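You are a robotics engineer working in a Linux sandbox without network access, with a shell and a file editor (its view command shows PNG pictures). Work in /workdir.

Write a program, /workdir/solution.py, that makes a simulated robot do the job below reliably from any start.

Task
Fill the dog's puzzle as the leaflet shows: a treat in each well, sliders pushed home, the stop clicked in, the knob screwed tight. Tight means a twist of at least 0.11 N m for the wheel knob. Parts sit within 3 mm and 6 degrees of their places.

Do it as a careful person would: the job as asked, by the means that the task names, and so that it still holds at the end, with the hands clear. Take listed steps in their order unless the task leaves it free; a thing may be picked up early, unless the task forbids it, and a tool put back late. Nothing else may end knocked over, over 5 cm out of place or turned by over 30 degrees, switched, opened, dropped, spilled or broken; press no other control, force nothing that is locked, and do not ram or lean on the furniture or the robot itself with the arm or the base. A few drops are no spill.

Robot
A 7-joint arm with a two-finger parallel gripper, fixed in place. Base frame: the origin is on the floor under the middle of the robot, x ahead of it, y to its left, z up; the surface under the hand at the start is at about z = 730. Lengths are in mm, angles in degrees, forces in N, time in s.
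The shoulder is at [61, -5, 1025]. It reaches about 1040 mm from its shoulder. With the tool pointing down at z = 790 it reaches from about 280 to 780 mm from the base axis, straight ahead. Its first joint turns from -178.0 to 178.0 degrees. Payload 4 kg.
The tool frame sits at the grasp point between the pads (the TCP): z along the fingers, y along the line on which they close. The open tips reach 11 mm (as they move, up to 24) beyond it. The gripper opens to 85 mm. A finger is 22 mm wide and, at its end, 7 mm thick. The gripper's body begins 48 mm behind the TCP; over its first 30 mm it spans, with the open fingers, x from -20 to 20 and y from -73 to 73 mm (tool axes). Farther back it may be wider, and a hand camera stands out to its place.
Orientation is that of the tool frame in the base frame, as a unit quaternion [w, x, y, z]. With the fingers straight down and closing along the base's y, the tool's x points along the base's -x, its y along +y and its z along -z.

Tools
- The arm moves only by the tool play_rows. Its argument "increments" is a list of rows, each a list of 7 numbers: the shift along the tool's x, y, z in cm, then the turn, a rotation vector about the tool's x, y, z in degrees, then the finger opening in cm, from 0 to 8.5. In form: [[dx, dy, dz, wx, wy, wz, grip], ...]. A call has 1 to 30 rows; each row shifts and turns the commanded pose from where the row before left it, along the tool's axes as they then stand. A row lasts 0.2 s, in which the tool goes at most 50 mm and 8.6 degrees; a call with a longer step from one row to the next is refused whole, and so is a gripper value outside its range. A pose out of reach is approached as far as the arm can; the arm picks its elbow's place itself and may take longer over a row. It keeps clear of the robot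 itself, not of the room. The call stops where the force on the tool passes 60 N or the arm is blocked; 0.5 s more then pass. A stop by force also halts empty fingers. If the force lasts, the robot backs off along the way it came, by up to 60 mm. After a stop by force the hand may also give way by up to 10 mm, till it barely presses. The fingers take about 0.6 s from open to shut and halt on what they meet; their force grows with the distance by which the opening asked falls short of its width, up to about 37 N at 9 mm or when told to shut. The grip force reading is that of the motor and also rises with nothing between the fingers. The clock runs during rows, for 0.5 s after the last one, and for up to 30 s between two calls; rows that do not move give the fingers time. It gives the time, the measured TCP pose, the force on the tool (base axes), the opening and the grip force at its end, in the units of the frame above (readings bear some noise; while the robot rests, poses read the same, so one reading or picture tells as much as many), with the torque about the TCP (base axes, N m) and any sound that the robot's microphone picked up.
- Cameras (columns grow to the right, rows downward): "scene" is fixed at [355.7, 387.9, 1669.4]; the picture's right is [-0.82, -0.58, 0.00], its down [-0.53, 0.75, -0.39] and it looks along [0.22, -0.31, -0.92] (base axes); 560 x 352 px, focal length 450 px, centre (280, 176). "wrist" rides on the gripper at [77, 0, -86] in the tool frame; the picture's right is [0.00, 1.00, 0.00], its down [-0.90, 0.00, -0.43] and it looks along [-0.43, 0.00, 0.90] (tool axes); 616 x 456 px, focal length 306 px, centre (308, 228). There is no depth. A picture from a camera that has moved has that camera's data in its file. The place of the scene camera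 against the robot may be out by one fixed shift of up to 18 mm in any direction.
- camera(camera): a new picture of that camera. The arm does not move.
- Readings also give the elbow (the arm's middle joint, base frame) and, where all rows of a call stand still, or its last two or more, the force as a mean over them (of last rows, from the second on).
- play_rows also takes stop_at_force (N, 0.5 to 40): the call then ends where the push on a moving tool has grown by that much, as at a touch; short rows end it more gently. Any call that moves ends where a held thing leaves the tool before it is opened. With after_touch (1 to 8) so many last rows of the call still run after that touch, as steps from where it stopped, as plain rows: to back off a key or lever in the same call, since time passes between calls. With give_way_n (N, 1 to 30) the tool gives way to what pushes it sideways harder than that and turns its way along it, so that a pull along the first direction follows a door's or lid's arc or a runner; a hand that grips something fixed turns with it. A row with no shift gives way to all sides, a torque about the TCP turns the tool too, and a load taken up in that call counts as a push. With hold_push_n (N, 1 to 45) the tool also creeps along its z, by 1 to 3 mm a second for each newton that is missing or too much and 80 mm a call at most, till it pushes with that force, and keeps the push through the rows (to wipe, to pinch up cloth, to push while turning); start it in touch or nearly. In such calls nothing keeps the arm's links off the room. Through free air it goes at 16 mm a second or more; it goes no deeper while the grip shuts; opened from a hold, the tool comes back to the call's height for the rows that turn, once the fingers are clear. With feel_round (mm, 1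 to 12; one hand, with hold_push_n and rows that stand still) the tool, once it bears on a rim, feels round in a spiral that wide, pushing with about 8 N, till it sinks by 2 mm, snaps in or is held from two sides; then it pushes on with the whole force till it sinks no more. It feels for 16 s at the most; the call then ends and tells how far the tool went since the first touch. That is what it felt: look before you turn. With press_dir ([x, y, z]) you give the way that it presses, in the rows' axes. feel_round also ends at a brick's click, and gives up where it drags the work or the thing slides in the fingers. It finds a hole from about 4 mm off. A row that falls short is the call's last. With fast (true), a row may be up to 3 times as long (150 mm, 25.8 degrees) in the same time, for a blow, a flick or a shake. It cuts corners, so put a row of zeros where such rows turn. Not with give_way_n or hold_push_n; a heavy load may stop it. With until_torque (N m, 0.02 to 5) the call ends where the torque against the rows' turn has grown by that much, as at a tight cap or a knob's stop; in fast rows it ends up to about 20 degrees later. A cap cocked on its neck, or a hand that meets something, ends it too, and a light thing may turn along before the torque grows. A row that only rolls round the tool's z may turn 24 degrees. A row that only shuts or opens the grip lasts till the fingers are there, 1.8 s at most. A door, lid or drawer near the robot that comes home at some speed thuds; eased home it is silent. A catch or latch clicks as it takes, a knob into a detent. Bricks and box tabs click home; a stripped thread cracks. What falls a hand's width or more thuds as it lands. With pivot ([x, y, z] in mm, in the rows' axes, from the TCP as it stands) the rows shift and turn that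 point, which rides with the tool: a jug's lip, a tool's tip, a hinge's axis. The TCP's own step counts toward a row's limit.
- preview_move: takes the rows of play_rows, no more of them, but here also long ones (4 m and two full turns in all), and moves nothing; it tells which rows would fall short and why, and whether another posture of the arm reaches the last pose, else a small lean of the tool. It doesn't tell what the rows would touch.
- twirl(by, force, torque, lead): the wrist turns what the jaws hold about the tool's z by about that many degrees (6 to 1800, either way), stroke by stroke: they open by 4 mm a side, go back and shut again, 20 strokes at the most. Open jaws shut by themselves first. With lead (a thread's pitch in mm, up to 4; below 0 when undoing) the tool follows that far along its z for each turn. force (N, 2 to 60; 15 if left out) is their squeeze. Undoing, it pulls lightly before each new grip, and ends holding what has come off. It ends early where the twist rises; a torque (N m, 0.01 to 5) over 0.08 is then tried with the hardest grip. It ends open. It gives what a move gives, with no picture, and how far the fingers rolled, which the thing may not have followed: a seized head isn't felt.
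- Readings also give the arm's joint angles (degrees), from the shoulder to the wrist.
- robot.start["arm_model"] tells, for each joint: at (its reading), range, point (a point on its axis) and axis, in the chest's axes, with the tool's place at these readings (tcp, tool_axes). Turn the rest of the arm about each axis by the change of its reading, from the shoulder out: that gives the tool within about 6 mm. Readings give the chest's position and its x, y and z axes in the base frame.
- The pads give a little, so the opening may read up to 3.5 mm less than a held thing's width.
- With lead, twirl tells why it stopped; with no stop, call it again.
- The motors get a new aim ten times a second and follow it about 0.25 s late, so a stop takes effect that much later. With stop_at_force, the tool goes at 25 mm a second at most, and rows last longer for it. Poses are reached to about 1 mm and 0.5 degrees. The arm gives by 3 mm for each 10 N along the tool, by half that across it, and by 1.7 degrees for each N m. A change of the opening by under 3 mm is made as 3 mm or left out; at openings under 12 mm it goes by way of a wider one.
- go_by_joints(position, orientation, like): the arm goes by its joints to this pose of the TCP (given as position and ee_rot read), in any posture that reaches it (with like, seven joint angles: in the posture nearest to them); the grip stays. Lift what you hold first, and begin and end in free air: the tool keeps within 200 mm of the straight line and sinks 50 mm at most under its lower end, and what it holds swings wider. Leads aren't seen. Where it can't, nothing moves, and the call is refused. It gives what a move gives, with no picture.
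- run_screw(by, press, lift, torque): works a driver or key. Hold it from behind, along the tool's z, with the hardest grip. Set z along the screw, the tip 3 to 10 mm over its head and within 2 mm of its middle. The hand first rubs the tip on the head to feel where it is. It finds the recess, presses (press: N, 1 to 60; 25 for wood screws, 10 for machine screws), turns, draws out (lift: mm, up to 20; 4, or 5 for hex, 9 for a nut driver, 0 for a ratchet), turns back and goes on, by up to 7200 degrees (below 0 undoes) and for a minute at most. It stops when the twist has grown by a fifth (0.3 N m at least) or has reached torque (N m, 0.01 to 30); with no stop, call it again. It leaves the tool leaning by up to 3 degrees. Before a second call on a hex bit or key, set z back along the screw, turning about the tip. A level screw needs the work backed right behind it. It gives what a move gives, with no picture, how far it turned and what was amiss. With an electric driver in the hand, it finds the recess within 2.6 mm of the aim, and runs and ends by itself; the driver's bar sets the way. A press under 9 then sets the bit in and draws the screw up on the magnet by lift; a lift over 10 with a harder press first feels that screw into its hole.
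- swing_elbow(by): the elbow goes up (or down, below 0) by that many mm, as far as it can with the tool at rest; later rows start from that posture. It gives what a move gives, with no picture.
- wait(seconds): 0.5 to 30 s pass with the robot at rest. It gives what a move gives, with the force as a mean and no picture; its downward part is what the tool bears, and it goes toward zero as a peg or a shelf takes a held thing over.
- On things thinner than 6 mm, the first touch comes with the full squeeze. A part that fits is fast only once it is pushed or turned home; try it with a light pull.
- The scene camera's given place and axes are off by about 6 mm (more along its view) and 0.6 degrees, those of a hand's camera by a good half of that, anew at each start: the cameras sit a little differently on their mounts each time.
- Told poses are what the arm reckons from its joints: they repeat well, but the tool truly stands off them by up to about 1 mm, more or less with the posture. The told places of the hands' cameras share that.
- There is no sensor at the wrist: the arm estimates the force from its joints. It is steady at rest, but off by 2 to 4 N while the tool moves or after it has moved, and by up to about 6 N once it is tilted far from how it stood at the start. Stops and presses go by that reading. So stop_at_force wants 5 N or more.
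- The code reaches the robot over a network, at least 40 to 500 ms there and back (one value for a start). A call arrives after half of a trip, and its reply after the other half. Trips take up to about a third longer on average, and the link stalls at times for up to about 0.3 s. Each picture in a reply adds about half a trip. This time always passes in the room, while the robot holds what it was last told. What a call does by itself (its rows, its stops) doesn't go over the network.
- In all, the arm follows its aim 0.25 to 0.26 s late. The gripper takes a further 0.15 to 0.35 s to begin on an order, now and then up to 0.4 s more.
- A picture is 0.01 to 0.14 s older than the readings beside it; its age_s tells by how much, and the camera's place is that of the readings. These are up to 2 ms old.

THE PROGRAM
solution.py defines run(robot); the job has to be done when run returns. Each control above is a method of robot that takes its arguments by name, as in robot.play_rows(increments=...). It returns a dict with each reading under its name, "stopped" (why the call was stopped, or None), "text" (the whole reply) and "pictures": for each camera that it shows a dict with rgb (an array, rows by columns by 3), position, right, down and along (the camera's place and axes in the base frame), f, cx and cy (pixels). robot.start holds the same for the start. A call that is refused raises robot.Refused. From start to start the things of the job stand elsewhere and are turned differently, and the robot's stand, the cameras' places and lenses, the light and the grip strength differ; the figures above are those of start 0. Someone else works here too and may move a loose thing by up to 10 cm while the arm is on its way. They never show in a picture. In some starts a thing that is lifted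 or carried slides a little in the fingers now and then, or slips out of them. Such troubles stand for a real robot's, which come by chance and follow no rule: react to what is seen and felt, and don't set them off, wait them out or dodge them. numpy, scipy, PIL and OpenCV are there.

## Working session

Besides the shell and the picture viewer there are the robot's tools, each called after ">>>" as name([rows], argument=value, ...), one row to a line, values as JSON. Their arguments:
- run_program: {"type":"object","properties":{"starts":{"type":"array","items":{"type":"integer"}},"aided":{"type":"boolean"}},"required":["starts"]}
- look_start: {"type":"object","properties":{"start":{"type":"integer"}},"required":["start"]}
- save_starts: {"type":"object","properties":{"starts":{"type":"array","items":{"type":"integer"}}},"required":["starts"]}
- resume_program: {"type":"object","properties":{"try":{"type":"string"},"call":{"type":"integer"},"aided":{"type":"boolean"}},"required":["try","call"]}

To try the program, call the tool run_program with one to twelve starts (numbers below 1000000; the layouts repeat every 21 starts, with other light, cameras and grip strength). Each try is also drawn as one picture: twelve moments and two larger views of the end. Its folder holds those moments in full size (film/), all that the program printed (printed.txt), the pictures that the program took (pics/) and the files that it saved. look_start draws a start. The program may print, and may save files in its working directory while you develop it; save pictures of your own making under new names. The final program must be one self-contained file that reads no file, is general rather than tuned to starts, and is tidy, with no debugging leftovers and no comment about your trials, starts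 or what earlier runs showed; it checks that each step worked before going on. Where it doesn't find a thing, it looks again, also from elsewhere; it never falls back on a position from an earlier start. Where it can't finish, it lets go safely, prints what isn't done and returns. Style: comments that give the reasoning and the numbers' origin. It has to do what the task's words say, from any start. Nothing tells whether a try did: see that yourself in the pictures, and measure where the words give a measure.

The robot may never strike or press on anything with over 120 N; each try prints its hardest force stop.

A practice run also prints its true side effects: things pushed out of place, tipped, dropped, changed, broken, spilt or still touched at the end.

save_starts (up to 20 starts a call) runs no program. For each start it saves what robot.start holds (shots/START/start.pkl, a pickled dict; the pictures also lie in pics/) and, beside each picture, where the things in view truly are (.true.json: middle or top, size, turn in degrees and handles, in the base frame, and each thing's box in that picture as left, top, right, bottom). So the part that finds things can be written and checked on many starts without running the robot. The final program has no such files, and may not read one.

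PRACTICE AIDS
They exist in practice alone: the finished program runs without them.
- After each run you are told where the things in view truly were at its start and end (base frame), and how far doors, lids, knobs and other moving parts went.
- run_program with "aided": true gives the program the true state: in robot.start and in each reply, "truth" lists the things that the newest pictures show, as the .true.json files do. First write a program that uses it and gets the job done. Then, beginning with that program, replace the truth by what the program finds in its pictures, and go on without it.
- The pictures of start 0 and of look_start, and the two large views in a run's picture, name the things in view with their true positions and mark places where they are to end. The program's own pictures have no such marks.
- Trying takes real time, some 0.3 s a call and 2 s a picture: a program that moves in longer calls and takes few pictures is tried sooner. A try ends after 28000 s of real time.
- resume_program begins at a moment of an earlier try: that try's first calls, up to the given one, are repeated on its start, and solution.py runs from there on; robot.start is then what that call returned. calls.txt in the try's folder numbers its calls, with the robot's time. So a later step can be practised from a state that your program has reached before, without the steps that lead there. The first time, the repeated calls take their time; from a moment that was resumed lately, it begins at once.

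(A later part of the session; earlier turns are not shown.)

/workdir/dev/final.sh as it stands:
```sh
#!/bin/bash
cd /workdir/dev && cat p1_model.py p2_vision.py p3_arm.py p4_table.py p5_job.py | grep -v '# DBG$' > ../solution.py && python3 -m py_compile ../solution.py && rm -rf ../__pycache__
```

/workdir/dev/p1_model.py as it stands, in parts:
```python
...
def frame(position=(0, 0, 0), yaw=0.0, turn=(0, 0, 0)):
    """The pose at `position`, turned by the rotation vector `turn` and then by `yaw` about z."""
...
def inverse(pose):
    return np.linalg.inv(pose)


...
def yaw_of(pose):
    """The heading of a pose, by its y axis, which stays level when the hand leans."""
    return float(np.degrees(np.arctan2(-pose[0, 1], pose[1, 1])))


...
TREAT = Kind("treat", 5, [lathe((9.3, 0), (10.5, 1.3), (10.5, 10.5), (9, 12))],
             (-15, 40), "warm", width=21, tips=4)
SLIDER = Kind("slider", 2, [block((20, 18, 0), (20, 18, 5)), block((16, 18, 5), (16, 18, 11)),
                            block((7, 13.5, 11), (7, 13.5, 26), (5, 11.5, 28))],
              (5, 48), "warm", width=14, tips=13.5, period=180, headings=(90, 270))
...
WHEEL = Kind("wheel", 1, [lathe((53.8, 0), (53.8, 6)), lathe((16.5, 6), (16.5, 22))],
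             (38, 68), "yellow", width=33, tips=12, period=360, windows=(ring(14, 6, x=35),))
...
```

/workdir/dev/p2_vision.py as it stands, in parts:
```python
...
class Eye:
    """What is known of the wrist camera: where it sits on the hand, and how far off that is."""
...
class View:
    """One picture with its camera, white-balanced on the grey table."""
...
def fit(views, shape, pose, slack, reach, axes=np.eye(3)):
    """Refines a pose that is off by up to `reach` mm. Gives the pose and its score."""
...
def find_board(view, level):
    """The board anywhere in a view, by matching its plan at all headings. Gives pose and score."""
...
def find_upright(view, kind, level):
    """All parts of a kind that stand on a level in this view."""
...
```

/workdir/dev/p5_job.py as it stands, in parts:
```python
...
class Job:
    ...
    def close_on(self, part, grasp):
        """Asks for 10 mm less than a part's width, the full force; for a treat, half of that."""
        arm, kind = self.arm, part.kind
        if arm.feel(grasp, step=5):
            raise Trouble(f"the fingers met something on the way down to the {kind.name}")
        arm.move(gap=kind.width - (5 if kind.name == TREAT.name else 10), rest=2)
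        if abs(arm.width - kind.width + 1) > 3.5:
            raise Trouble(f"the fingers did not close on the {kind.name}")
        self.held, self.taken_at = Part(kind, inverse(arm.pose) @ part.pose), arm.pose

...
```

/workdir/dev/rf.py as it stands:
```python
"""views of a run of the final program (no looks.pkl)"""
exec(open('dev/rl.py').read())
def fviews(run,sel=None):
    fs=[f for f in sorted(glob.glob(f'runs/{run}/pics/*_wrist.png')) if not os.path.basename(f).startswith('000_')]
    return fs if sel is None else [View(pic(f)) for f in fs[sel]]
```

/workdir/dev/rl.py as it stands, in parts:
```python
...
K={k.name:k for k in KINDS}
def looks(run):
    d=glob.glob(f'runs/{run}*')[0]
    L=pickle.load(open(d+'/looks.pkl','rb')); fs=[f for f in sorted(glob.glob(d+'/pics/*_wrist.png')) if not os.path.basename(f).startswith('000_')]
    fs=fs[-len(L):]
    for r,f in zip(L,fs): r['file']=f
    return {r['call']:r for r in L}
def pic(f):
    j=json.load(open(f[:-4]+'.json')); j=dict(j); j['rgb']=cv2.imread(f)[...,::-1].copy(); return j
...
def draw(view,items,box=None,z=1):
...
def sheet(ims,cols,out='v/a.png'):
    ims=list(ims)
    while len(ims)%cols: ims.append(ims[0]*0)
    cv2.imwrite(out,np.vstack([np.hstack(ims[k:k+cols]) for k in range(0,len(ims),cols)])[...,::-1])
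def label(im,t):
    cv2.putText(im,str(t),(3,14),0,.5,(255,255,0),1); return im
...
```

View /workdir/v/wells.png

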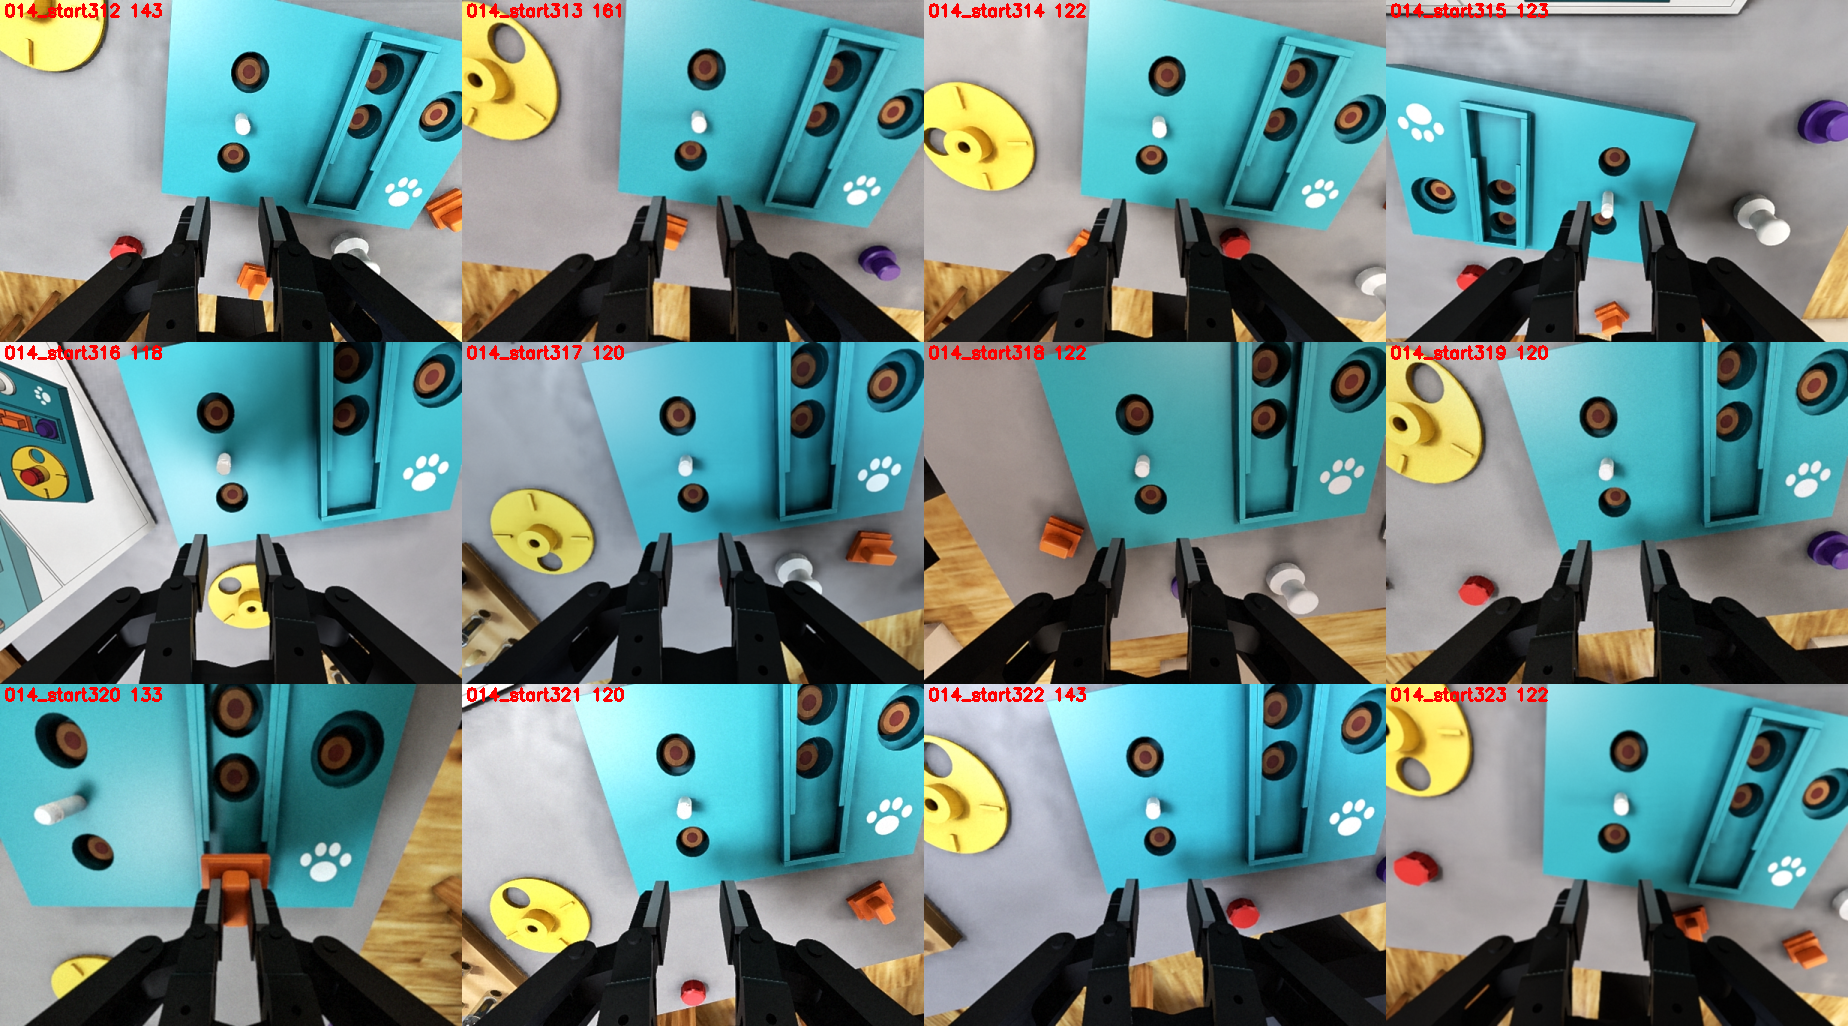

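```bash
cd /workdir && for s in 312 316 321 322 323 313; do echo $s; grep -n "go_by_joints\|twirl" runs/014_start$s/calls.txt | cut -d: -f2 | tr '\n' ';'; echo; done; ls runs/014_start312/pics/*_wrist.png | sed 's/.*\///;s/_wrist.png//' | tr '\n' ' '; echo; ls runs/014_start316/pics/*_wrist.png | sed 's/.*\///;s/_wrist.png//' | tr '\n' ' '; echo; cat runs/014_start312/printed.txt; cat runs/014_start312/pics/143_wrist.json
```

```text
312
3 5.8 s go_by_joints;91 131.4 s go_by_joints;209 304.8 s go_by_joints;238 355.9 s go_by_joints;276 478.7 s twirl;277 539.4 s twirl;278 577.7 s twirl;
316
3 5.4 s go_by_joints;116 165.8 s go_by_joints;218 324.3 s go_by_joints;256 445.9 s twirl;257 505.6 s twirl;258 544.6 s twirl;
321
3 5.8 s go_by_joints;179 265.6 s go_by_joints;222 414.9 s twirl;223 475.1 s twirl;224 525.6 s twirl;
322
3 4.5 s go_by_joints;49 78.9 s go_by_joints;217 371.5 s twirl;218 431.5 s twirl;219 481.8 s twirl;
323
3 5.7 s go_by_joints;181 268.5 s go_by_joints;231 416.0 s twirl;232 476.7 s twirl;233 516.5 s twirl;
313
3 5.5 s go_by_joints;54 98.3 s go_by_joints;234 439.8 s twirl;235 502.3 s twirl;236 554.7 s twirl;
000 006 008 011 014 016 018 022 026 029 033 038 042 048 052 056 060 066 070 074 078 084 088 093 097 102 106 113 116 118 121 123 125 129 133 137 143 146 150 154 162 165 170 173 181 184 189 192 205 208 213 216 222 225 229 232 236 239 245 247 250 252 254 256 260 266 270 277 279 281 284 286 288 292 298 302 305 309 313 324 
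000 006 008 011 014 016 018 022 026 029 033 038 041 047 051 056 059 065 069 073 077 083 087 091 095 101 105 109 113 118 122 126 130 140 142 145 147 149 152 156 160 163 171 175 179 182 190 193 198 201 213 217 221 224 230 233 237 241 244 247 254 256 258 260 262 264 268 274 278 282 286 289 300 
Looking again: the treat is not where it was
Looking again: the wheel is not home
Looking again: the wheel is not home
The puzzle is filled and the knob is tight.
{"position": [774.8, 167.5, 946.9], "right": [0.1709, -0.9853, 0.0039], "down": [-0.8904, -0.1527, 0.4287], "along": [-0.4218, -0.0768, -0.9034], "f": 305.9, "cx": 308.0, "cy": 228.0, "age_s": 0.044}
```

```bash
cd /workdir && cat > dev/tq.py <<'E'
import sys
exec(open('dev/rf.py').read())
ims=[]
for run,nums in (('014_start312',(229,232,236,239,260,266,270,292,298,302)),('014_start316',(237,241,244,247,268,274,278))):
    for n in nums:
        v=View(pic(f'runs/{run}/pics/{n:03d}_wrist.png'))
        b,s=find_board(v,760); t=''
        if b is not None and s>0.4:
            w=find_upright(v,WHEEL,b[2,3])
            if w:
                d=inverse(b)@w[0].pose; t=f"{d[:2,3].round(1)} yaw {yaw_of(d):.1f} sc {w[0].score:.2f}"
        print(run,n,round(s,2),t)
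        ims.append(label(cv2.resize(np.clip(v.rgb,0,255).astype(np.uint8),(370,274),interpolation=cv2.INTER_AREA),f"{run[-3:]} {n}"))
sheet(ims,5)
E
python3 dev/tq.py
```

```text
014_start312 229 0.33 
014_start312 232 0.29 
014_start312 236 0.48 [-65.4   0.8] yaw -114.9 sc 0.66
014_start312 239 0.59 [-65.5   0.5] yaw 70.4 sc 0.89
014_start312 260 0.62 [-66.    0.5] yaw 70.5 sc 1.00
014_start312 266 0.4 
014_start312 270 0.54 [-65.8  -0.4] yaw -4.4 sc 1.00
014_start312 292 0.55 [-65.9  -0.6] yaw -4.1 sc 1.00
014_start312 298 0.08 
014_start312 302 0.55 [-65.9  -0.5] yaw -0.1 sc 1.00
014_start316 237 0.0 
014_start316 241 0.4 
014_start316 244 0.17 
014_start316 247 0.44 [-66.4  -0.3] yaw 7.8 sc 0.87
014_start316 268 0.53 [-66.3  -0.7] yaw 8.1 sc 1.00
014_start316 274 0.21 
014_start316 278 0.53 [-66.   -0.7] yaw 0.3 sc 1.00
```

View /workdir/v/a.png

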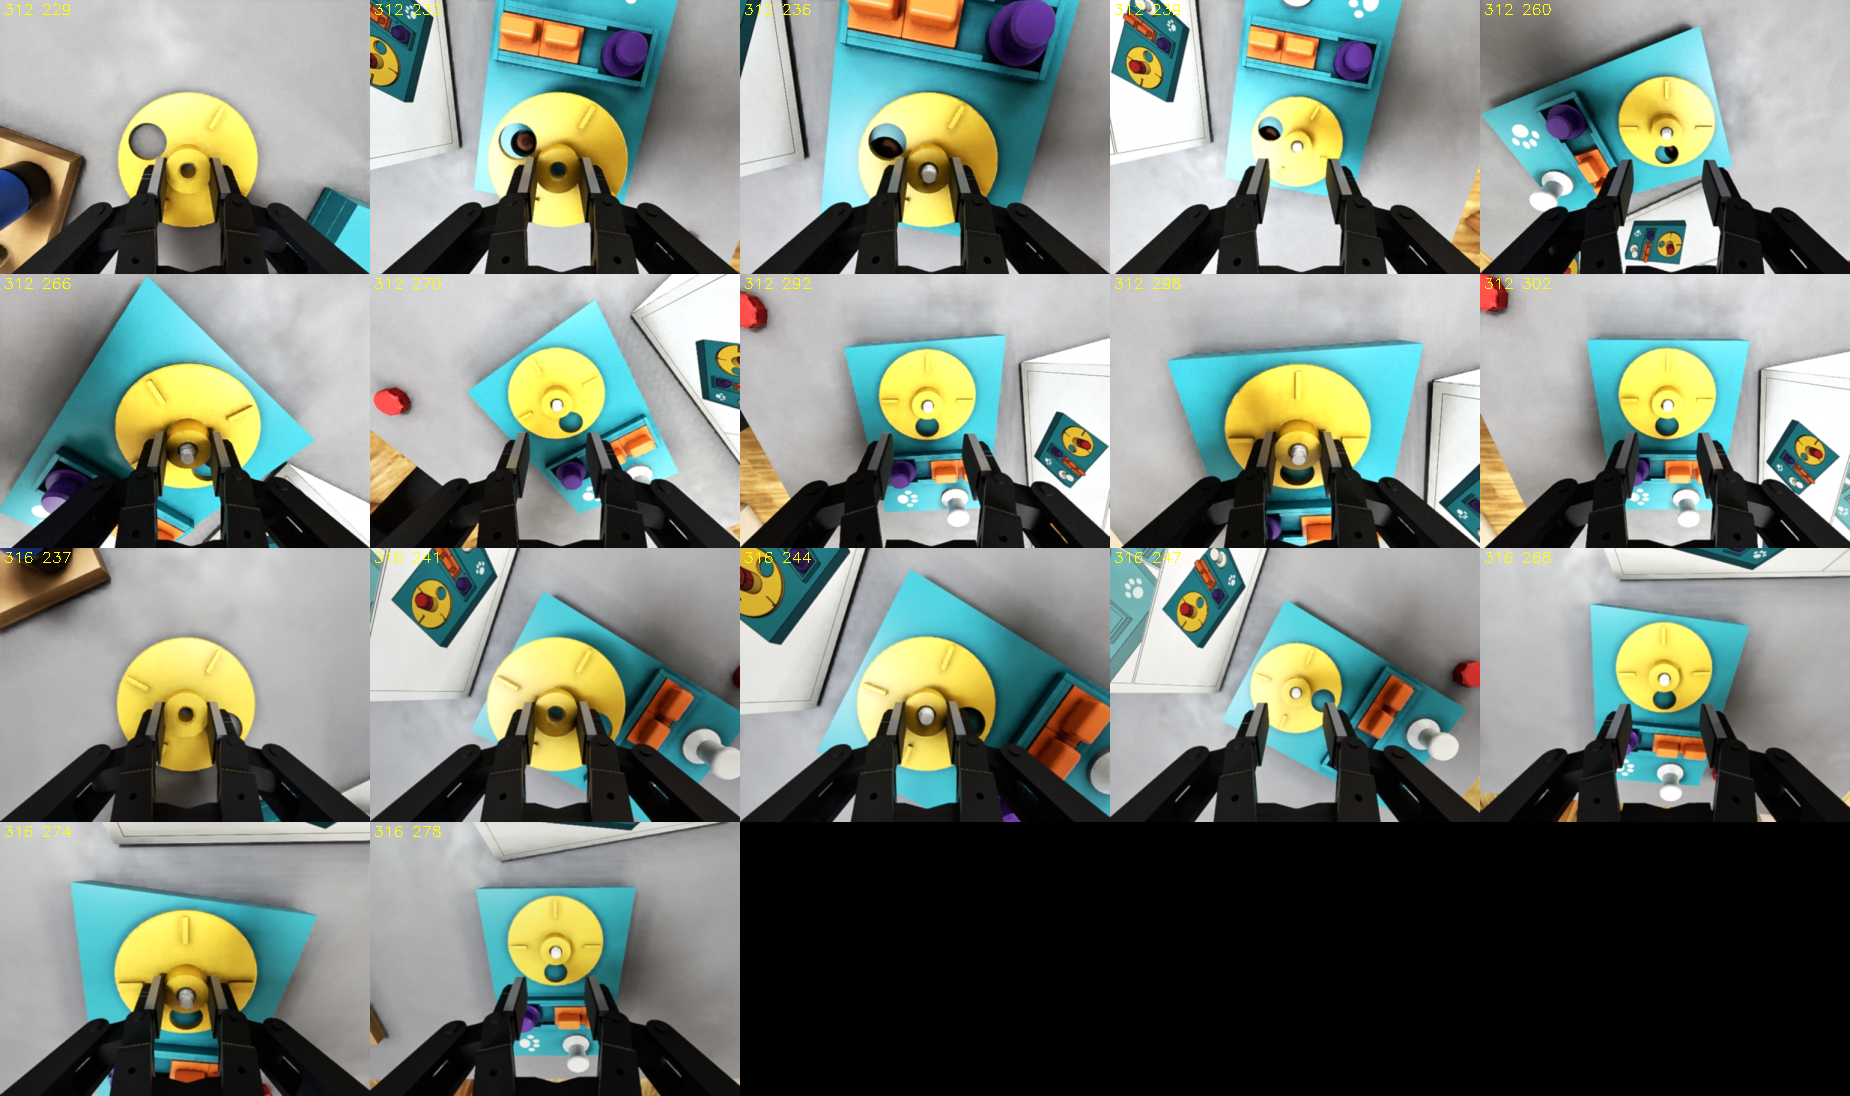

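```bash
cd /workdir && cat > dev/tq.py <<'E'
import sys
exec(open('dev/rf.py').read())
def hview(f,gap):
    p=pic(f); cam=frame(p['position']); cam[:3,:3]=Rotation.from_matrix(np.c_[p['right'],p['down'],p['along']]).as_matrix()
    m=frame((77,0,-86)); m[:3,:3]=Rotation.from_matrix(np.c_[[0,1,0],[-0.9026,0,-0.4305],[-0.4305,0,0.9026]]).as_matrix()
    return View(p,Eye(),cam@inverse(m),gap)
if __name__=='__main__':
  ims=[]
  for run,nums in (('014_start312',((6,85),(8,85),(11,85),(14,85),(16,85),(18,85),(93,85),(97,85),(225,49))),('014_start316',((140,85),(142,85),(145,85),(147,85),(149,85),(233,49)))):
    for n,g in nums:
        v=hview(f'runs/{run}/pics/{n:03d}_wrist.png',g)
        w=find_upright(v,WHEEL,730)
        print(run,n,[(p.pose[:2,3].round(0),round(yaw_of(p.pose)),round(p.score,2)) for p in w])
        if w: ims.append(label(cv2.resize(draw(v,[(WHEEL,p.pose) for p in w]),(462,342),interpolation=cv2.INTER_AREA),f"{run[-3:]} {n}"))
  sheet(ims,4)
E
python3 dev/tq.py; ls runs/014_start312/pics/*_wrist.png | sed 's/.*\///;s/_wrist.png//' | sed -n '22,36p' | tr '\n' ' '
```

```text
014_start312 6 []
014_start312 8 []
014_start312 11 [(array([798., 325.]), 82, np.float64(0.97))]
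014_start312 14 [(array([792., 325.]), 81, np.float64(0.93))]
014_start312 16 [(array([792., 323.]), 17, np.float64(0.92))]
014_start312 18 [(array([793., 324.]), 108, np.float64(0.75))]
014_start312 93 []
014_start312 97 [(array([795., 323.]), 49, np.float64(0.98))]
014_start312 225 [(array([796., 324.]), 81, np.float64(1.0))]
014_start316 140 [(array([731., 393.]), -56, np.float64(0.93))]
014_start316 142 [(array([732., 394.]), 20, np.float64(1.0))]
014_start316 145 [(array([732., 395.]), -52, np.float64(0.99))]
014_start316 147 [(array([733., 397.]), -51, np.float64(0.97))]
014_start316 149 []
014_start316 233 [(array([734., 397.]), -51, np.float64(1.0))]
084 088 093 097 102 106 113 116 118 121 123 125 129 133 137 
```

View /workdir/v/a.png

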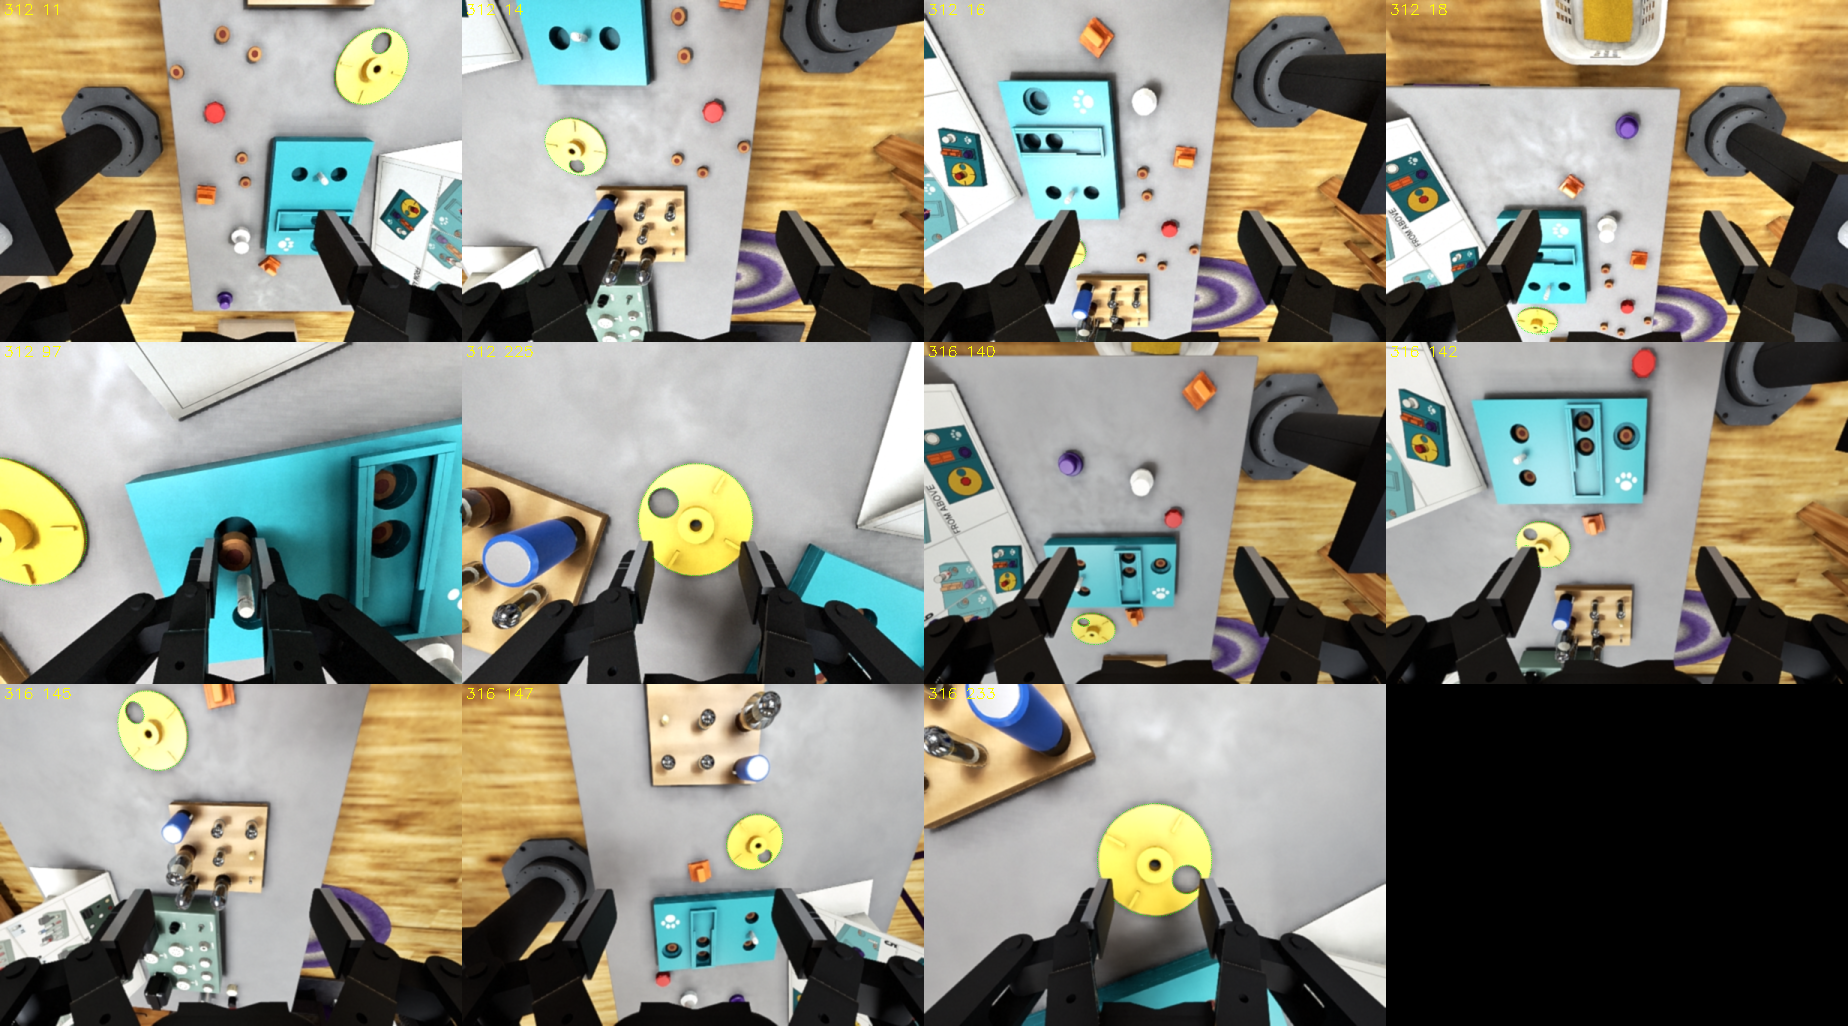

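```bash
cd /workdir && cat > dev/tq2.py <<'E'
import sys
__name__='x'
exec(open('dev/tq.py').read())
def around(run,call,before,after):
    # the picture numbers run ahead of the call numbers; match by the count of camera calls
    calls=[l.split() for l in open(f'runs/{run}/calls.txt')]
    cams=[int(c[0]) for c in calls if c[3]=='camera'][1:]
    fs=fviews(run); fs=fs[-len(cams):]
    i=sum(c<call for c in cams)
    return fs[i-before:i]+[fs[i+k] for k in after]
ims=[]
for run,call,kind in (('014_start321',179,WHEEL),('014_start322',49,TREAT),('014_start323',181,WHEEL),('014_start313',54,TREAT),('014_start316',116,SLIDER)):
    for f in around(run,call,2,(1,3,4)):
        v=hview(f,85)
        print(run,os.path.basename(f)[:3],[tuple(p.pose[:2,3].round(0).astype(int).tolist()) for p in find_upright(v,kind,730)])
        ims.append(label(cv2.resize(np.clip(v.rgb,0,255).astype(np.uint8),(370,274),interpolation=cv2.INTER_AREA),f"{run[-3:]} {os.path.basename(f)[:3]}"))
sheet(ims,5)
E
python3 dev/tq2.py
```

```text
014_start321 200 []
014_start321 203 []
014_start321 216 []
014_start321 220 [(577, 422)]
014_start321 222 [(576, 426)]
014_start322 048 []
014_start322 051 [(476, 389), (424, 387), (381, 304)]
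014_start322 065 [(446, 351), (580, 154), (706, 15)]
014_start322 070 [(437, 352), (419, 384), (471, 387), (399, 522)]
014_start322 072 [(569, 161), (437, 351), (418, 384), (470, 387), (399, 523)]
014_start323 202 [(647, 317)]
014_start323 207 [(647, 317)]
014_start323 218 [(645, 313)]
014_start323 222 [(641, 314)]
014_start323 224 []
014_start313 059 []
014_start313 063 [(484, 8), (553, -7)]
014_start313 073 [(486, 10), (554, -4)]
014_start313 078 [(521, 319), (480, 379)]
014_start313 080 [(559, -7), (491, 8), (520, 321), (480, 380), (723, 88)]
014_start316 126 []
014_start316 130 []
014_start316 142 [(626, 343)]
014_start316 147 [(628, 345)]
014_start316 149 [(512, -131), (627, 344)]
```

View /workdir/v/a.png

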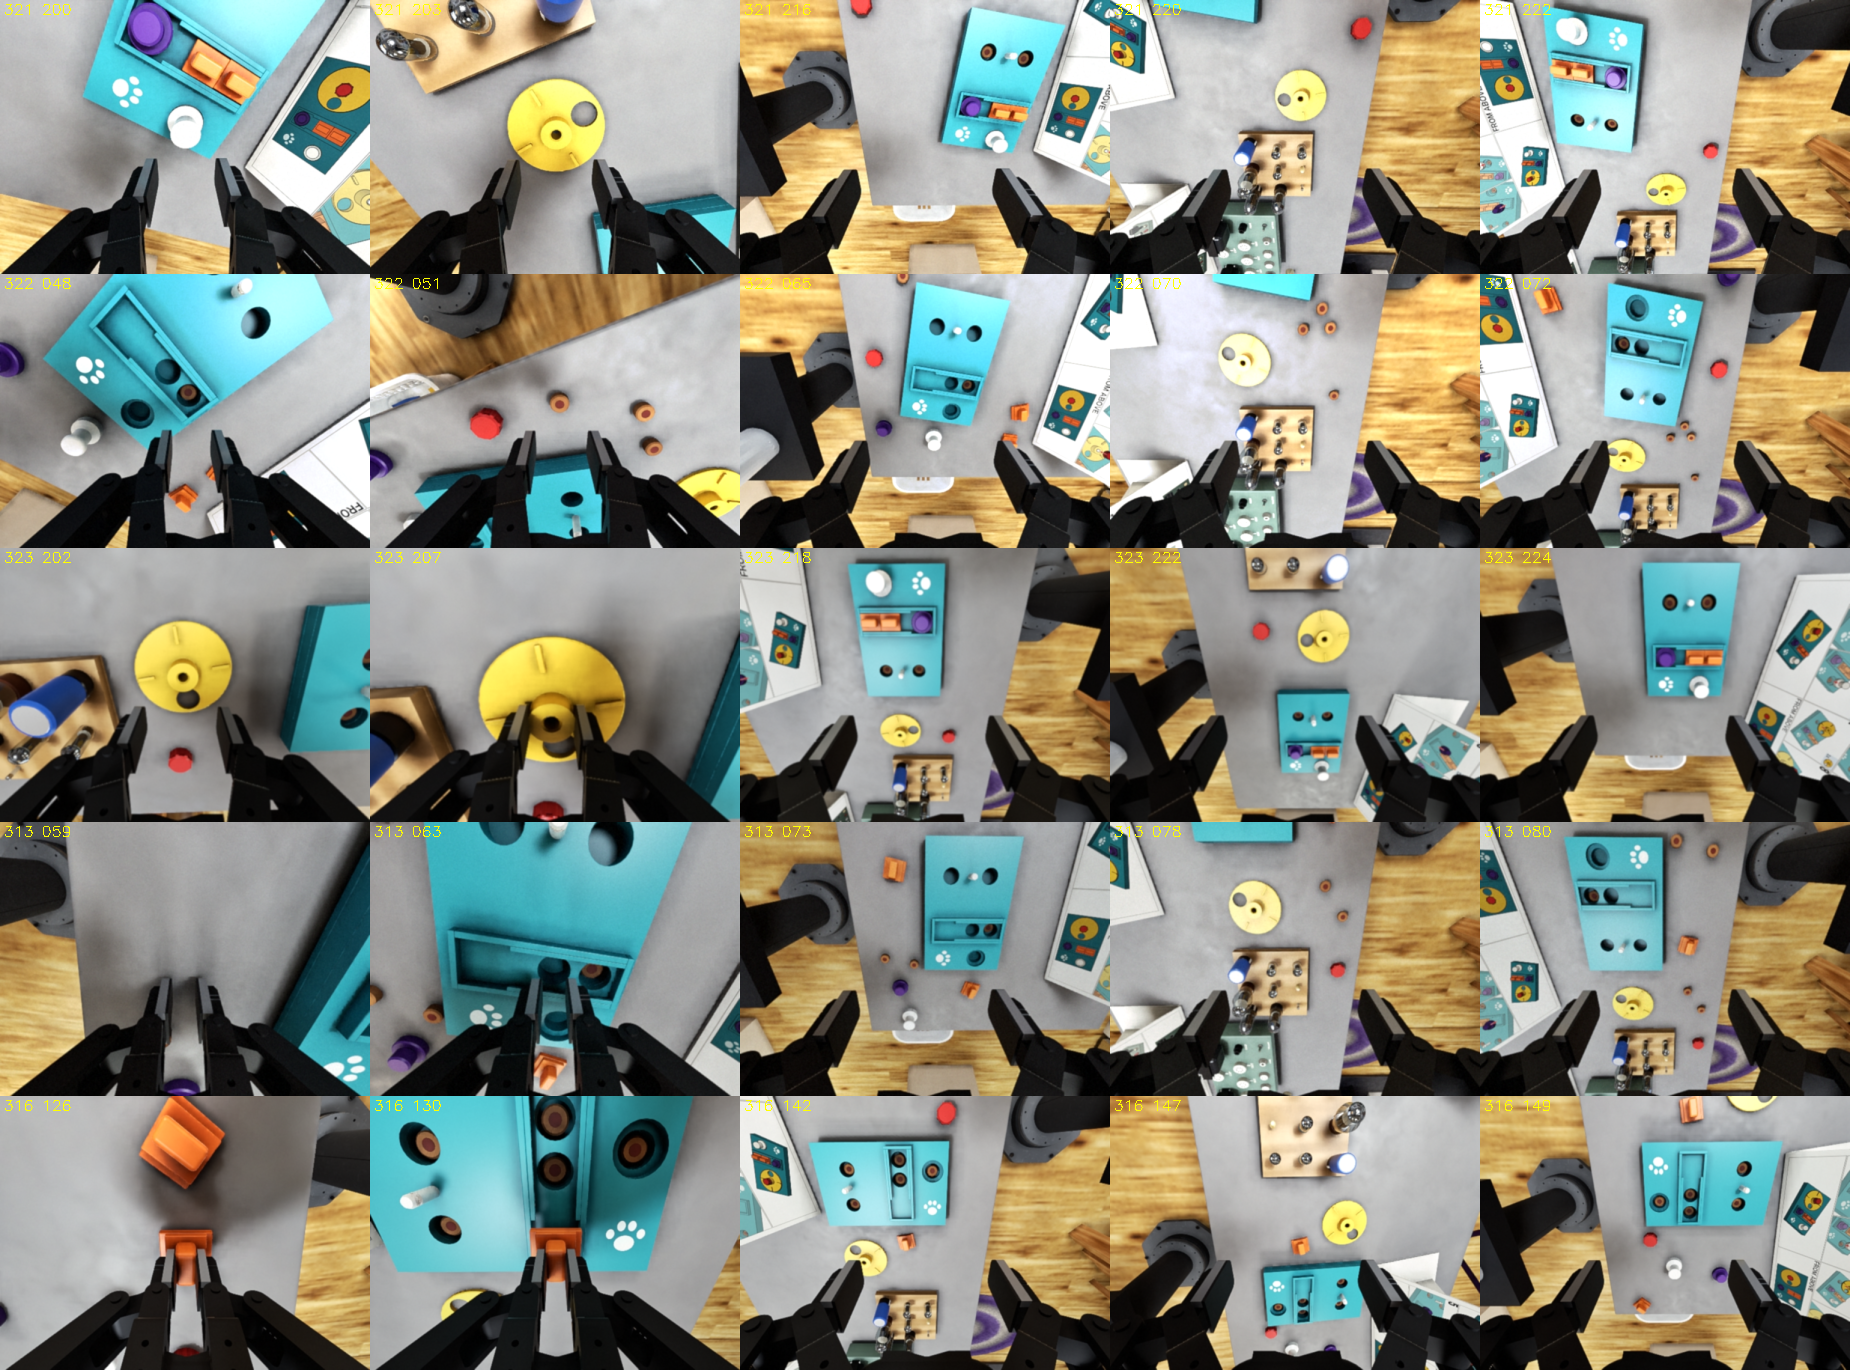

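```bash
cd /workdir && grep -n "DBG" dev/p5_job.py | cut -c1-170 | head -30; grep -h -i "grip\|closed" runs/011_start200/log.txt | head -8
```

```text
27:        DBG["job"] = self  # DBG
34:        DBG["calls"] += 1  # DBG
69:        say("boards", [fmt(p) for _, p in sightings])  # DBG
81:            say(kind.name, [(fmt(p.pose), round(float(p.score), 2)) for p in parts])  # DBG
99:        say("calibrated", fmt(table.board), np.round(scores, 2), dif(np.eye(4), eye.error))  # DBG
129:        say("  board", round(score, 2), dif(table.board, pose))  # DBG
154:        say("  held", round(score, 2), round(shift - self.first_shift, 1), "first", round(self.first_shift, 1))  # DBG
162:        say("  well", well, inside.size, inside.mean().round(2) if inside.size else None)  # DBG
179:        say("  located", kind.name, [(round(p.score, 2), dif(places[0], p.pose)) for p in sorted(found, key=lambda p: -p.score)[:1]])  # DBG
244:        say("  plan", np.round(min(options), 1) if options else None)  # DBG
289:        say("  seen", fmt(near[0].pose), round(near[0].score, 2), dif(part.pose, near[0].pose))  # DBG
349:        say("  lowered", dif(hand, arm.pose))  # DBG
352:            say("  felt", dif(hand, arm.pose))  # DBG
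423:        say("  stray", fmt(spot), fmt(part.pose), "tilt", round(tilt_of(part.pose)), round(part.score, 2), level, round(foot))  # DBG
454:        say("  stand up", fmt(hand), "lean", round(lean_of(hand)), "to", round(self.lean), "width", kind.width)  # DBG
466:            say("STEP", kind.name, arguments)  # DBG
477:                say("TROUBLE", trouble)  # DBG
542:        say("  slid", round(reached - home, 1), arm.force)  # DBG
558:            say("  pressed", depth, arm.force, dif(start, arm.pose))  # DBG
574:        say("  turn", round(score, 2), dif(self.in_hand()[0].pose, wheel), dif(self.table.board @ frame(POST), wheel))  # DBG
593:            say("  twirled", round(left, 1), arm.reply["stopped"])  # DBG
```

```bash
cd /workdir && cat dev/p0_dbg.py | head -50; sed -n 20,60p runs/011_start200/log.txt | cut -c1-200
```

```text
import pickle, time
DBG = {"calls": -1, "log": [], "job": None, "t0": time.time()}
SKIP = 0
def dbg_note(arm, reply):
    DBG["calls"] += 1
    skip = ("time", "position", "ee_rot", "contact_force", "torque", "grip_width", "finger_force", "joint angles", "elbow", "chest position", "chest axes", "joints allow a turn about the tool's z of")
    extra = [l[:230] for l in reply["text"].split("\n") if l.split(":")[0] not in skip and not l.startswith("stopped in row") and not l.startswith("arm_model") and DBG["calls"]]
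    st = (reply.get("stopped") or "")
    st = "TOUCH" if "changed by as much" in st else st[:120]
    line = f"    #{DBG['calls']} R{time.time()-DBG['t0']:.0f} t{reply['time']} {reply['position']} y{yaw_of(arm.pose):.1f} l{lean_of(arm.pose):.1f} F{reply['contact_force']} Tz{reply['torque'][2]} w{arm.width} {reply['finger_force']} J{reply['joint angles'][2]:.0f},{reply['joint angles'][6]:.0f} {st} {' | '.join(extra)}"
    dbg_write(line)
def dbg_write(line):
    with open("log.txt", "a") as f: f.write(line + "\n")
def say(*a):
    line = f"[{DBG['calls']}] " + " ".join(str(x) for x in a)
    dbg_write(line)
def dbg_look(arm, reply):
    DBG["calls"] += 1
    job = DBG["job"]
    rec = dict(call=DBG["calls"], tool=arm.pose, gap=arm.width, error=arm.eye.error)
    if job is not None:
        t = job.table
        rec.update(board=t.board, held=job.held and (job.held.kind.name, job.held.pose), loose=[(p.kind.name, p.pose) for p in t.loose], fitted=[(p.kind.name, p.pose) for p in t.fitted])
    rec["truth"] = reply.get("truth")
    if DBG["calls"] < 6: dbg_write(str(list(arm.reply)))
    DBG["log"].append(rec)
    pickle.dump(DBG["log"], open("looks.pkl", "wb"))
    dbg_write(f"    #{DBG['calls']} R{time.time()-DBG['t0']:.0f} picture")
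def fmt(pose):
    return f"({pose[0,3]:.1f},{pose[1,3]:.1f},{pose[2,3]:.1f} y{yaw_of(pose):.1f})"
def dif(a, b):
    d = inverse(a) @ b
    return f"d{d[:3,3].round(1)} r{Rotation.from_matrix(d[:3,:3]).as_rotvec(degrees=True).round(1)}"
    #18 R119 t38.9 [528.5, 49.8, 888.8] y-89.8 l-0.1 F[-1.3, -0.2, -0.3] Tz-0.04 w85.3 0.0 J-47,56  
    #19 R122 picture
    #20 R125 t40.3 [528.5, 49.6, 888.7] y-89.8 l0.0 F[-1.3, -0.2, -0.2] Tz-0.06 w85.3 0.1 J-47,56  
    #21 R134 t44.0 [529.5, 49.0, 891.1] y179.8 l0.0 F[-0.7, -0.4, -0.6] Tz0.12 w85.3 0.1 J-23,-20  mean force: [-0.74, -0.55, -0.72]
    #22 R136 picture
    #23 R139 t45.4 [529.5, 49.1, 891.0] y179.9 l-0.1 F[-0.7, -0.4, -0.5] Tz0.11 w85.3 0.1 J-23,-20  mean force: [-0.66, -0.42, -0.57]
    #24 R148 t49.1 [530.1, 49.2, 889.2] y90.2 l-0.2 F[-0.7, 0.0, -0.9] Tz0.08 w85.3 0.0 J2,-94  
    #25 R150 picture
[25] calibrated (559.5,49.1,760.0 y-88.8) [0.85 0.93 0.97 0.97 0.98 0.99 1.   0.   1.  ] d[ 0.1  0.8 -5.9] r[-0.1  0.2 -0.2]
[25] treat [('(472.1,283.9,730.0 y-0.0)', 1.5), ('(420.5,274.4,730.0 y-0.0)', 1.5), ('(399.3,322.6,730.0 y-0.0)', 1.5), ('(386.9,91.3,730.0 y-0.0)', 0.88), ('(707.5,145.7,730.0 y-0.0)', 0.8)]
[25] slider [('(492.7,-177.4,730.0 y129.5)', 1.5), ('(382.4,-164.1,730.0 y42.5)', 1.5)]
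[25] stop [('(720.6,-210.9,730.0 y-0.0)', 1.0)]
[25] cover peg [('(395.9,-38.4,730.0 y-0.0)', 1.17)]
[25] wheel [('(598.9,285.7,730.0 y136.9)', 1.25)]
[25] knob [('(476.0,217.3,730.0 y-0.0)', 1.17)]
[25]   plan [26.7 30.   0. ]
    #26 R198 t61.1 [530.1, 49.2, 889.2] y90.2 l-0.2 F[-0.6, 0.0, -0.9] Tz0.09 w85.3 0.1 J2,-94  mean force: [-0.61, -0.02, -0.83]
    #27 R207 t64.2 [708.8, 144.6, 834.1] y29.8 l-0.2 F[-0.3, -0.7, -0.1] Tz0.09 w36.7 0.0 J16,-156  
    #28 R208 picture
[28]   seen (707.2,145.5,730.0 y-0.0) 1.0 d[-0.3 -0.2  0. ] r[0. 0. 0.]
    #29 R212 t65.9 [706.6, 145.9, 775.4] y29.8 l-0.0 F[-0.6, -0.8, -1.5] Tz-0.08 w36.7 0.1 J16,-155  
    #30 R216 t67.4 [706.6, 144.9, 756.7] y29.8 l0.1 F[-1.2, -0.5, -2.0] Tz0.06 w36.7 0.1 J16,-155  
    #31 R222 t69.0 [706.9, 144.8, 757.1] y30.3 l-0.0 F[-1.2, -0.5, -2.1] Tz0.07 w20.2 22.2 J16,-155  mean force: [-1.2, -0.56, -2.05]
    #32 R224 picture
    #33 R231 t70.7 [706.9, 145.0, 813.4] y30.3 l0.1 F[-1.0, 0.3, -2.0] Tz-0.07 w20.2 22.7 J16,-155  
    #34 R242 t73.3 [611.3, 16.2, 813.0] y60.8 l-0.2 F[-0.4, -0.4, -2.0] Tz0.0 w20.2 22.5 J8,-116  mean force: [-0.54, -0.53, -1.95]
    #35 R245 picture
[35]   held 0.92 0.4 first 0.2
[35]   board 0.92 d[ 0.   0.3 -0. ] r[-0.   0.1 -0.1]
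    #36 R250 t74.8 [611.6, 14.9, 803.7] y61.3 l0.2 F[-1.0, -0.7, -1.0] Tz0.02 w20.2 22.3 J7,-115  
    #37 R255 t76.2 [611.7, 15.9, 794.6] y61.3 l0.2 F[-1.3, -0.8, -1.6] Tz0.11 w20.2 22.7 J7,-115  
    #38 R260 t77.5 [611.9, 16.0, 794.9] y61.3 l0.2 F[-1.3, -0.8, -1.6] Tz0.1 w28.8 0.1 J7,-115  mean force: [-1.26, -0.82, -1.52]
    #39 R265 t79.3 [612.3, 15.5, 870.1] y61.3 l0.2 F[0.3, -1.1, -1.8] Tz0.04 w28.8 0.0 J9,-115  
    #40 R267 picture
[40]   board 0.97 d[-0.  -0.2  0.1] r[-0.  0.  0.]
[40]   well (34.0, 51.5) 1129 0.52
[40] STEP treat ()
[40]   plan [ 0.3 80.   0. ]
    #41 R270 t80.7 [612.1, 15.8, 869.7] y61.3 l0.2 F[0.2, -1.1, -1.8] Tz0.05 w28.8 0.1 J9,-115  mean force: [0.26, -1.05, -1.74]
    #42 R277 t83.2 [386.3, 91.1, 833.4] y80.0 l0.2 F[-0.2, 0.3, -0.6] Tz0.04 w36.7 0.0 J3,-113  
    #43 R279 picture
```

```bash
cd /workdir && cat > dev/tg.py <<'E'
exec(open('dev/rl.py').read())
from collections import defaultdict
from multiprocessing import Pool
def one(d):
    run=os.path.basename(d); L=looks(run); out=[]; prev=None
    eye=Eye(); eye.error=L[max(L)]['error']
    for c,r in L.items():
        h=r.get('held')
        if h and not prev:
            v=View(pic(r['file']),eye,r['tool'],r['gap']); kind=K[h[0]]
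            pose,score=fit([v],kind,v.tool@h[1],(4,.3,4,0,0,10 if kind is WHEEL else 0),5,v.tool[:3,:3])
            out.append((h[0],r['gap'],round(score,2),run[-3:],c))
        prev=h
    return out
with Pool(4) as p: res=sum(p.map(one,sorted(glob.glob('runs/011_*')+glob.glob('runs/012_*'))),[])
for k in K:
    rows=[r for r in res if r[0]==k]
    w=sorted(r[1] for r in rows); s=sorted((r[2],r[3],r[4]) for r in rows)
    print(k,K[k].width,len(rows),'widths',w[:4],w[-3:],'lowest scores',s[:5])
E
python3 dev/tg.py; grep -h -B3 "did not close" runs/01[012]*/log.txt | grep -o "w[0-9.]* [0-9.]* J\|TROUBLE.*" | paste -sd' ' | sed 's/TROUBLE/\n/g' | cut -c1-160
```

```text
treat 21 114 widths [19.5, 19.5, 19.5, 19.7] [20.5, 20.5, 20.5] lowest scores [(0.59, '208', 33), (0.78, '218', 32), (0.89, '200', 32), (0.89, '221', 47), (0.9, '209', 32)]
slider 14 53 widths [13.9, 13.9, 13.9, 13.9] [14.1, 14.1, 27.9] lowest scores [(0.71, '204', 124), (0.73, '207', 125), (0.84, '216', 175), (0.86, '221', 144), (0.86, '221', 189)]
stop 25 26 widths [25.2, 25.2, 25.3, 25.5] [26.0, 26.0, 26.1] lowest scores [(0.78, '214', 283), (0.96, '218', 211), (1.0, '200', 141), (1.0, '201', 178), (1.0, '202', 141)]
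cover peg 30 23 widths [28.7, 28.7, 28.8, 28.9] [29.2, 29.2, 29.3] lowest scores [(0.57, '219', 230), (0.8, '205', 160), (0.84, '202', 183), (0.84, '211', 190), (0.85, '214', 302)]
wheel 33 28 widths [29.4, 29.4, 29.6, 29.6] [31.9, 32.0, 32.0] lowest scores [(0.95, '215', 268), (0.99, '200', 175), (0.99, '201', 211), (0.99, '204', 176), (0.99, '206', 176)]
knob 32 26 widths [31.2, 31.2, 31.2, 31.3] [32.0, 32.0, 32.0] lowest scores [(0.73, '212', 387), (0.78, '205', 191), (0.8, '202', 214), (0.8, '207', 237), (0.8, '210', 194)]
w40.7 0.1 J w40.7 0.1 J w14.7 0.0 J 
 the fingers did not close on the stop w36.8 0.1 J w36.8 0.0 J w15.5 0.2 J 
 the fingers did not close on the treat w36.8 0.0 J w36.8 0.6 J w16.0 1.0 J 
 the fingers did not close on the treat w36.8 0.1 J w36.8 0.0 J w15.5 0.0 J 
 the fingers did not close on the treat w37.5 0.1 J w37.5 0.1 J w15.5 0.0 J 
 the fingers did not close on the treat w46.0 0.1 J w46.0 0.1 J w20.0 0.0 J 
 the fingers did not close on the cover peg w46.5 0.1 J w46.5 0.1 J w20.5 0.1 J 
 the fingers did not close on the cover peg w46.5 0.1 J w46.5 0.0 J w20.5 0.0 J 
 the fingers did not close on the cover peg w46.5 0.2 J w46.5 0.1 J w20.5 0.0 J 
 the fingers did not close on the cover peg w46.5 0.0 J w46.5 0.1 J w20.5 0.0 J 
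 the fingers did not close on the cover peg w46.5 0.1 J w46.5 0.0 J w20.5 0.0 J 
 the fingers did not close on the cover peg w46.5 0.0 J w46.5 0.1 J w20.5 0.0 J 
 the fingers did not close on the cover peg w46.5 0.0 J w46.5 0.0 J w20.5 0.0 J 
 the fingers did not close on the cover peg w46.1 0.1 J w46.1 0.1 J w20.0 0.0 J 
 the fingers did not close on the cover peg w37.3 0.1 J w37.3 0.1 J w15.8 0.0 J 
 the fingers did not close on the treat w49.6 0.0 J w49.6 0.1 J w23.5 0.0 J 
 the fingers did not close on the wheel w30.0 0.0 J w30.0 0.4 J w4.4 0.1 J 
 the fingers did not close on the slider w30.5 0.2 J w30.0 0.2 J w4.3 0.0 J 
 the fingers did not close on the slider w41.4 0.1 J w41.4 0.0 J w14.4 0.1 J 
 the fingers did not close on the stop w41.0 0.0 J w41.0 0.1 J w15.2 0.1 J 
 the fingers did not close on the stop w40.7 0.0 J w40.7 0.0 J w14.8 0.0 J 
 the fingers did not close on the stop w40.7 0.1 J w40.7 0.0 J w14.8 0.1 J 
 the fingers did not close on the stop w41.0 0.2 J w41.0 0.1 J w15.2 0.1 J 
 the fingers did not close on the stop w41.4 0.0 J w41.4 0.1 J w14.4 0.4 J 
 the fingers did not close on the stop w41.4 0.0 J w41.4 0.0 J w14.4 0.1 J 
 the fingers did not close on the stop w40.7 0.0 J w40.7 0.0 J w14.8 0.2 J 
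 the fingers did not close on the stop w40.7 0.0 J w40.7 0.0 J w14.8 0.0 J 
 the fingers did not close on the stop
```

```bash
cd /workdir && python3 - <<'E'
p='dev/p5_job.py'; s=open(p).read()
old='''        if abs(arm.width - kind.width + 1) > 3.5:
'''
new='''        # Empty fingers end within 1 mm of the opening asked; the pads give by up to 3.5 mm.
        if arm.width < arm.gap + 2 or abs(arm.width - kind.width + 1) > 3.5:
'''
assert s.count(old)==1
open(p,'w').write(s.replace(old,new))
E
bash dev/final.sh; diff dev/solution_v014.py solution.py; awk 'length>100' solution.py | wc -l; cp solution.py dev/solution_v015.py; md5sum solution.py
```

```text
1217c1217,1218
<         if abs(arm.width - kind.width + 1) > 3.5:
---
>         # Empty fingers end within 1 mm of the opening asked; the pads give by up to 3.5 mm.
>         if arm.width < arm.gap + 2 or abs(arm.width - kind.width + 1) > 3.5:
0
fa6735f77387a960115bf7229b8182b4  solution.py
```

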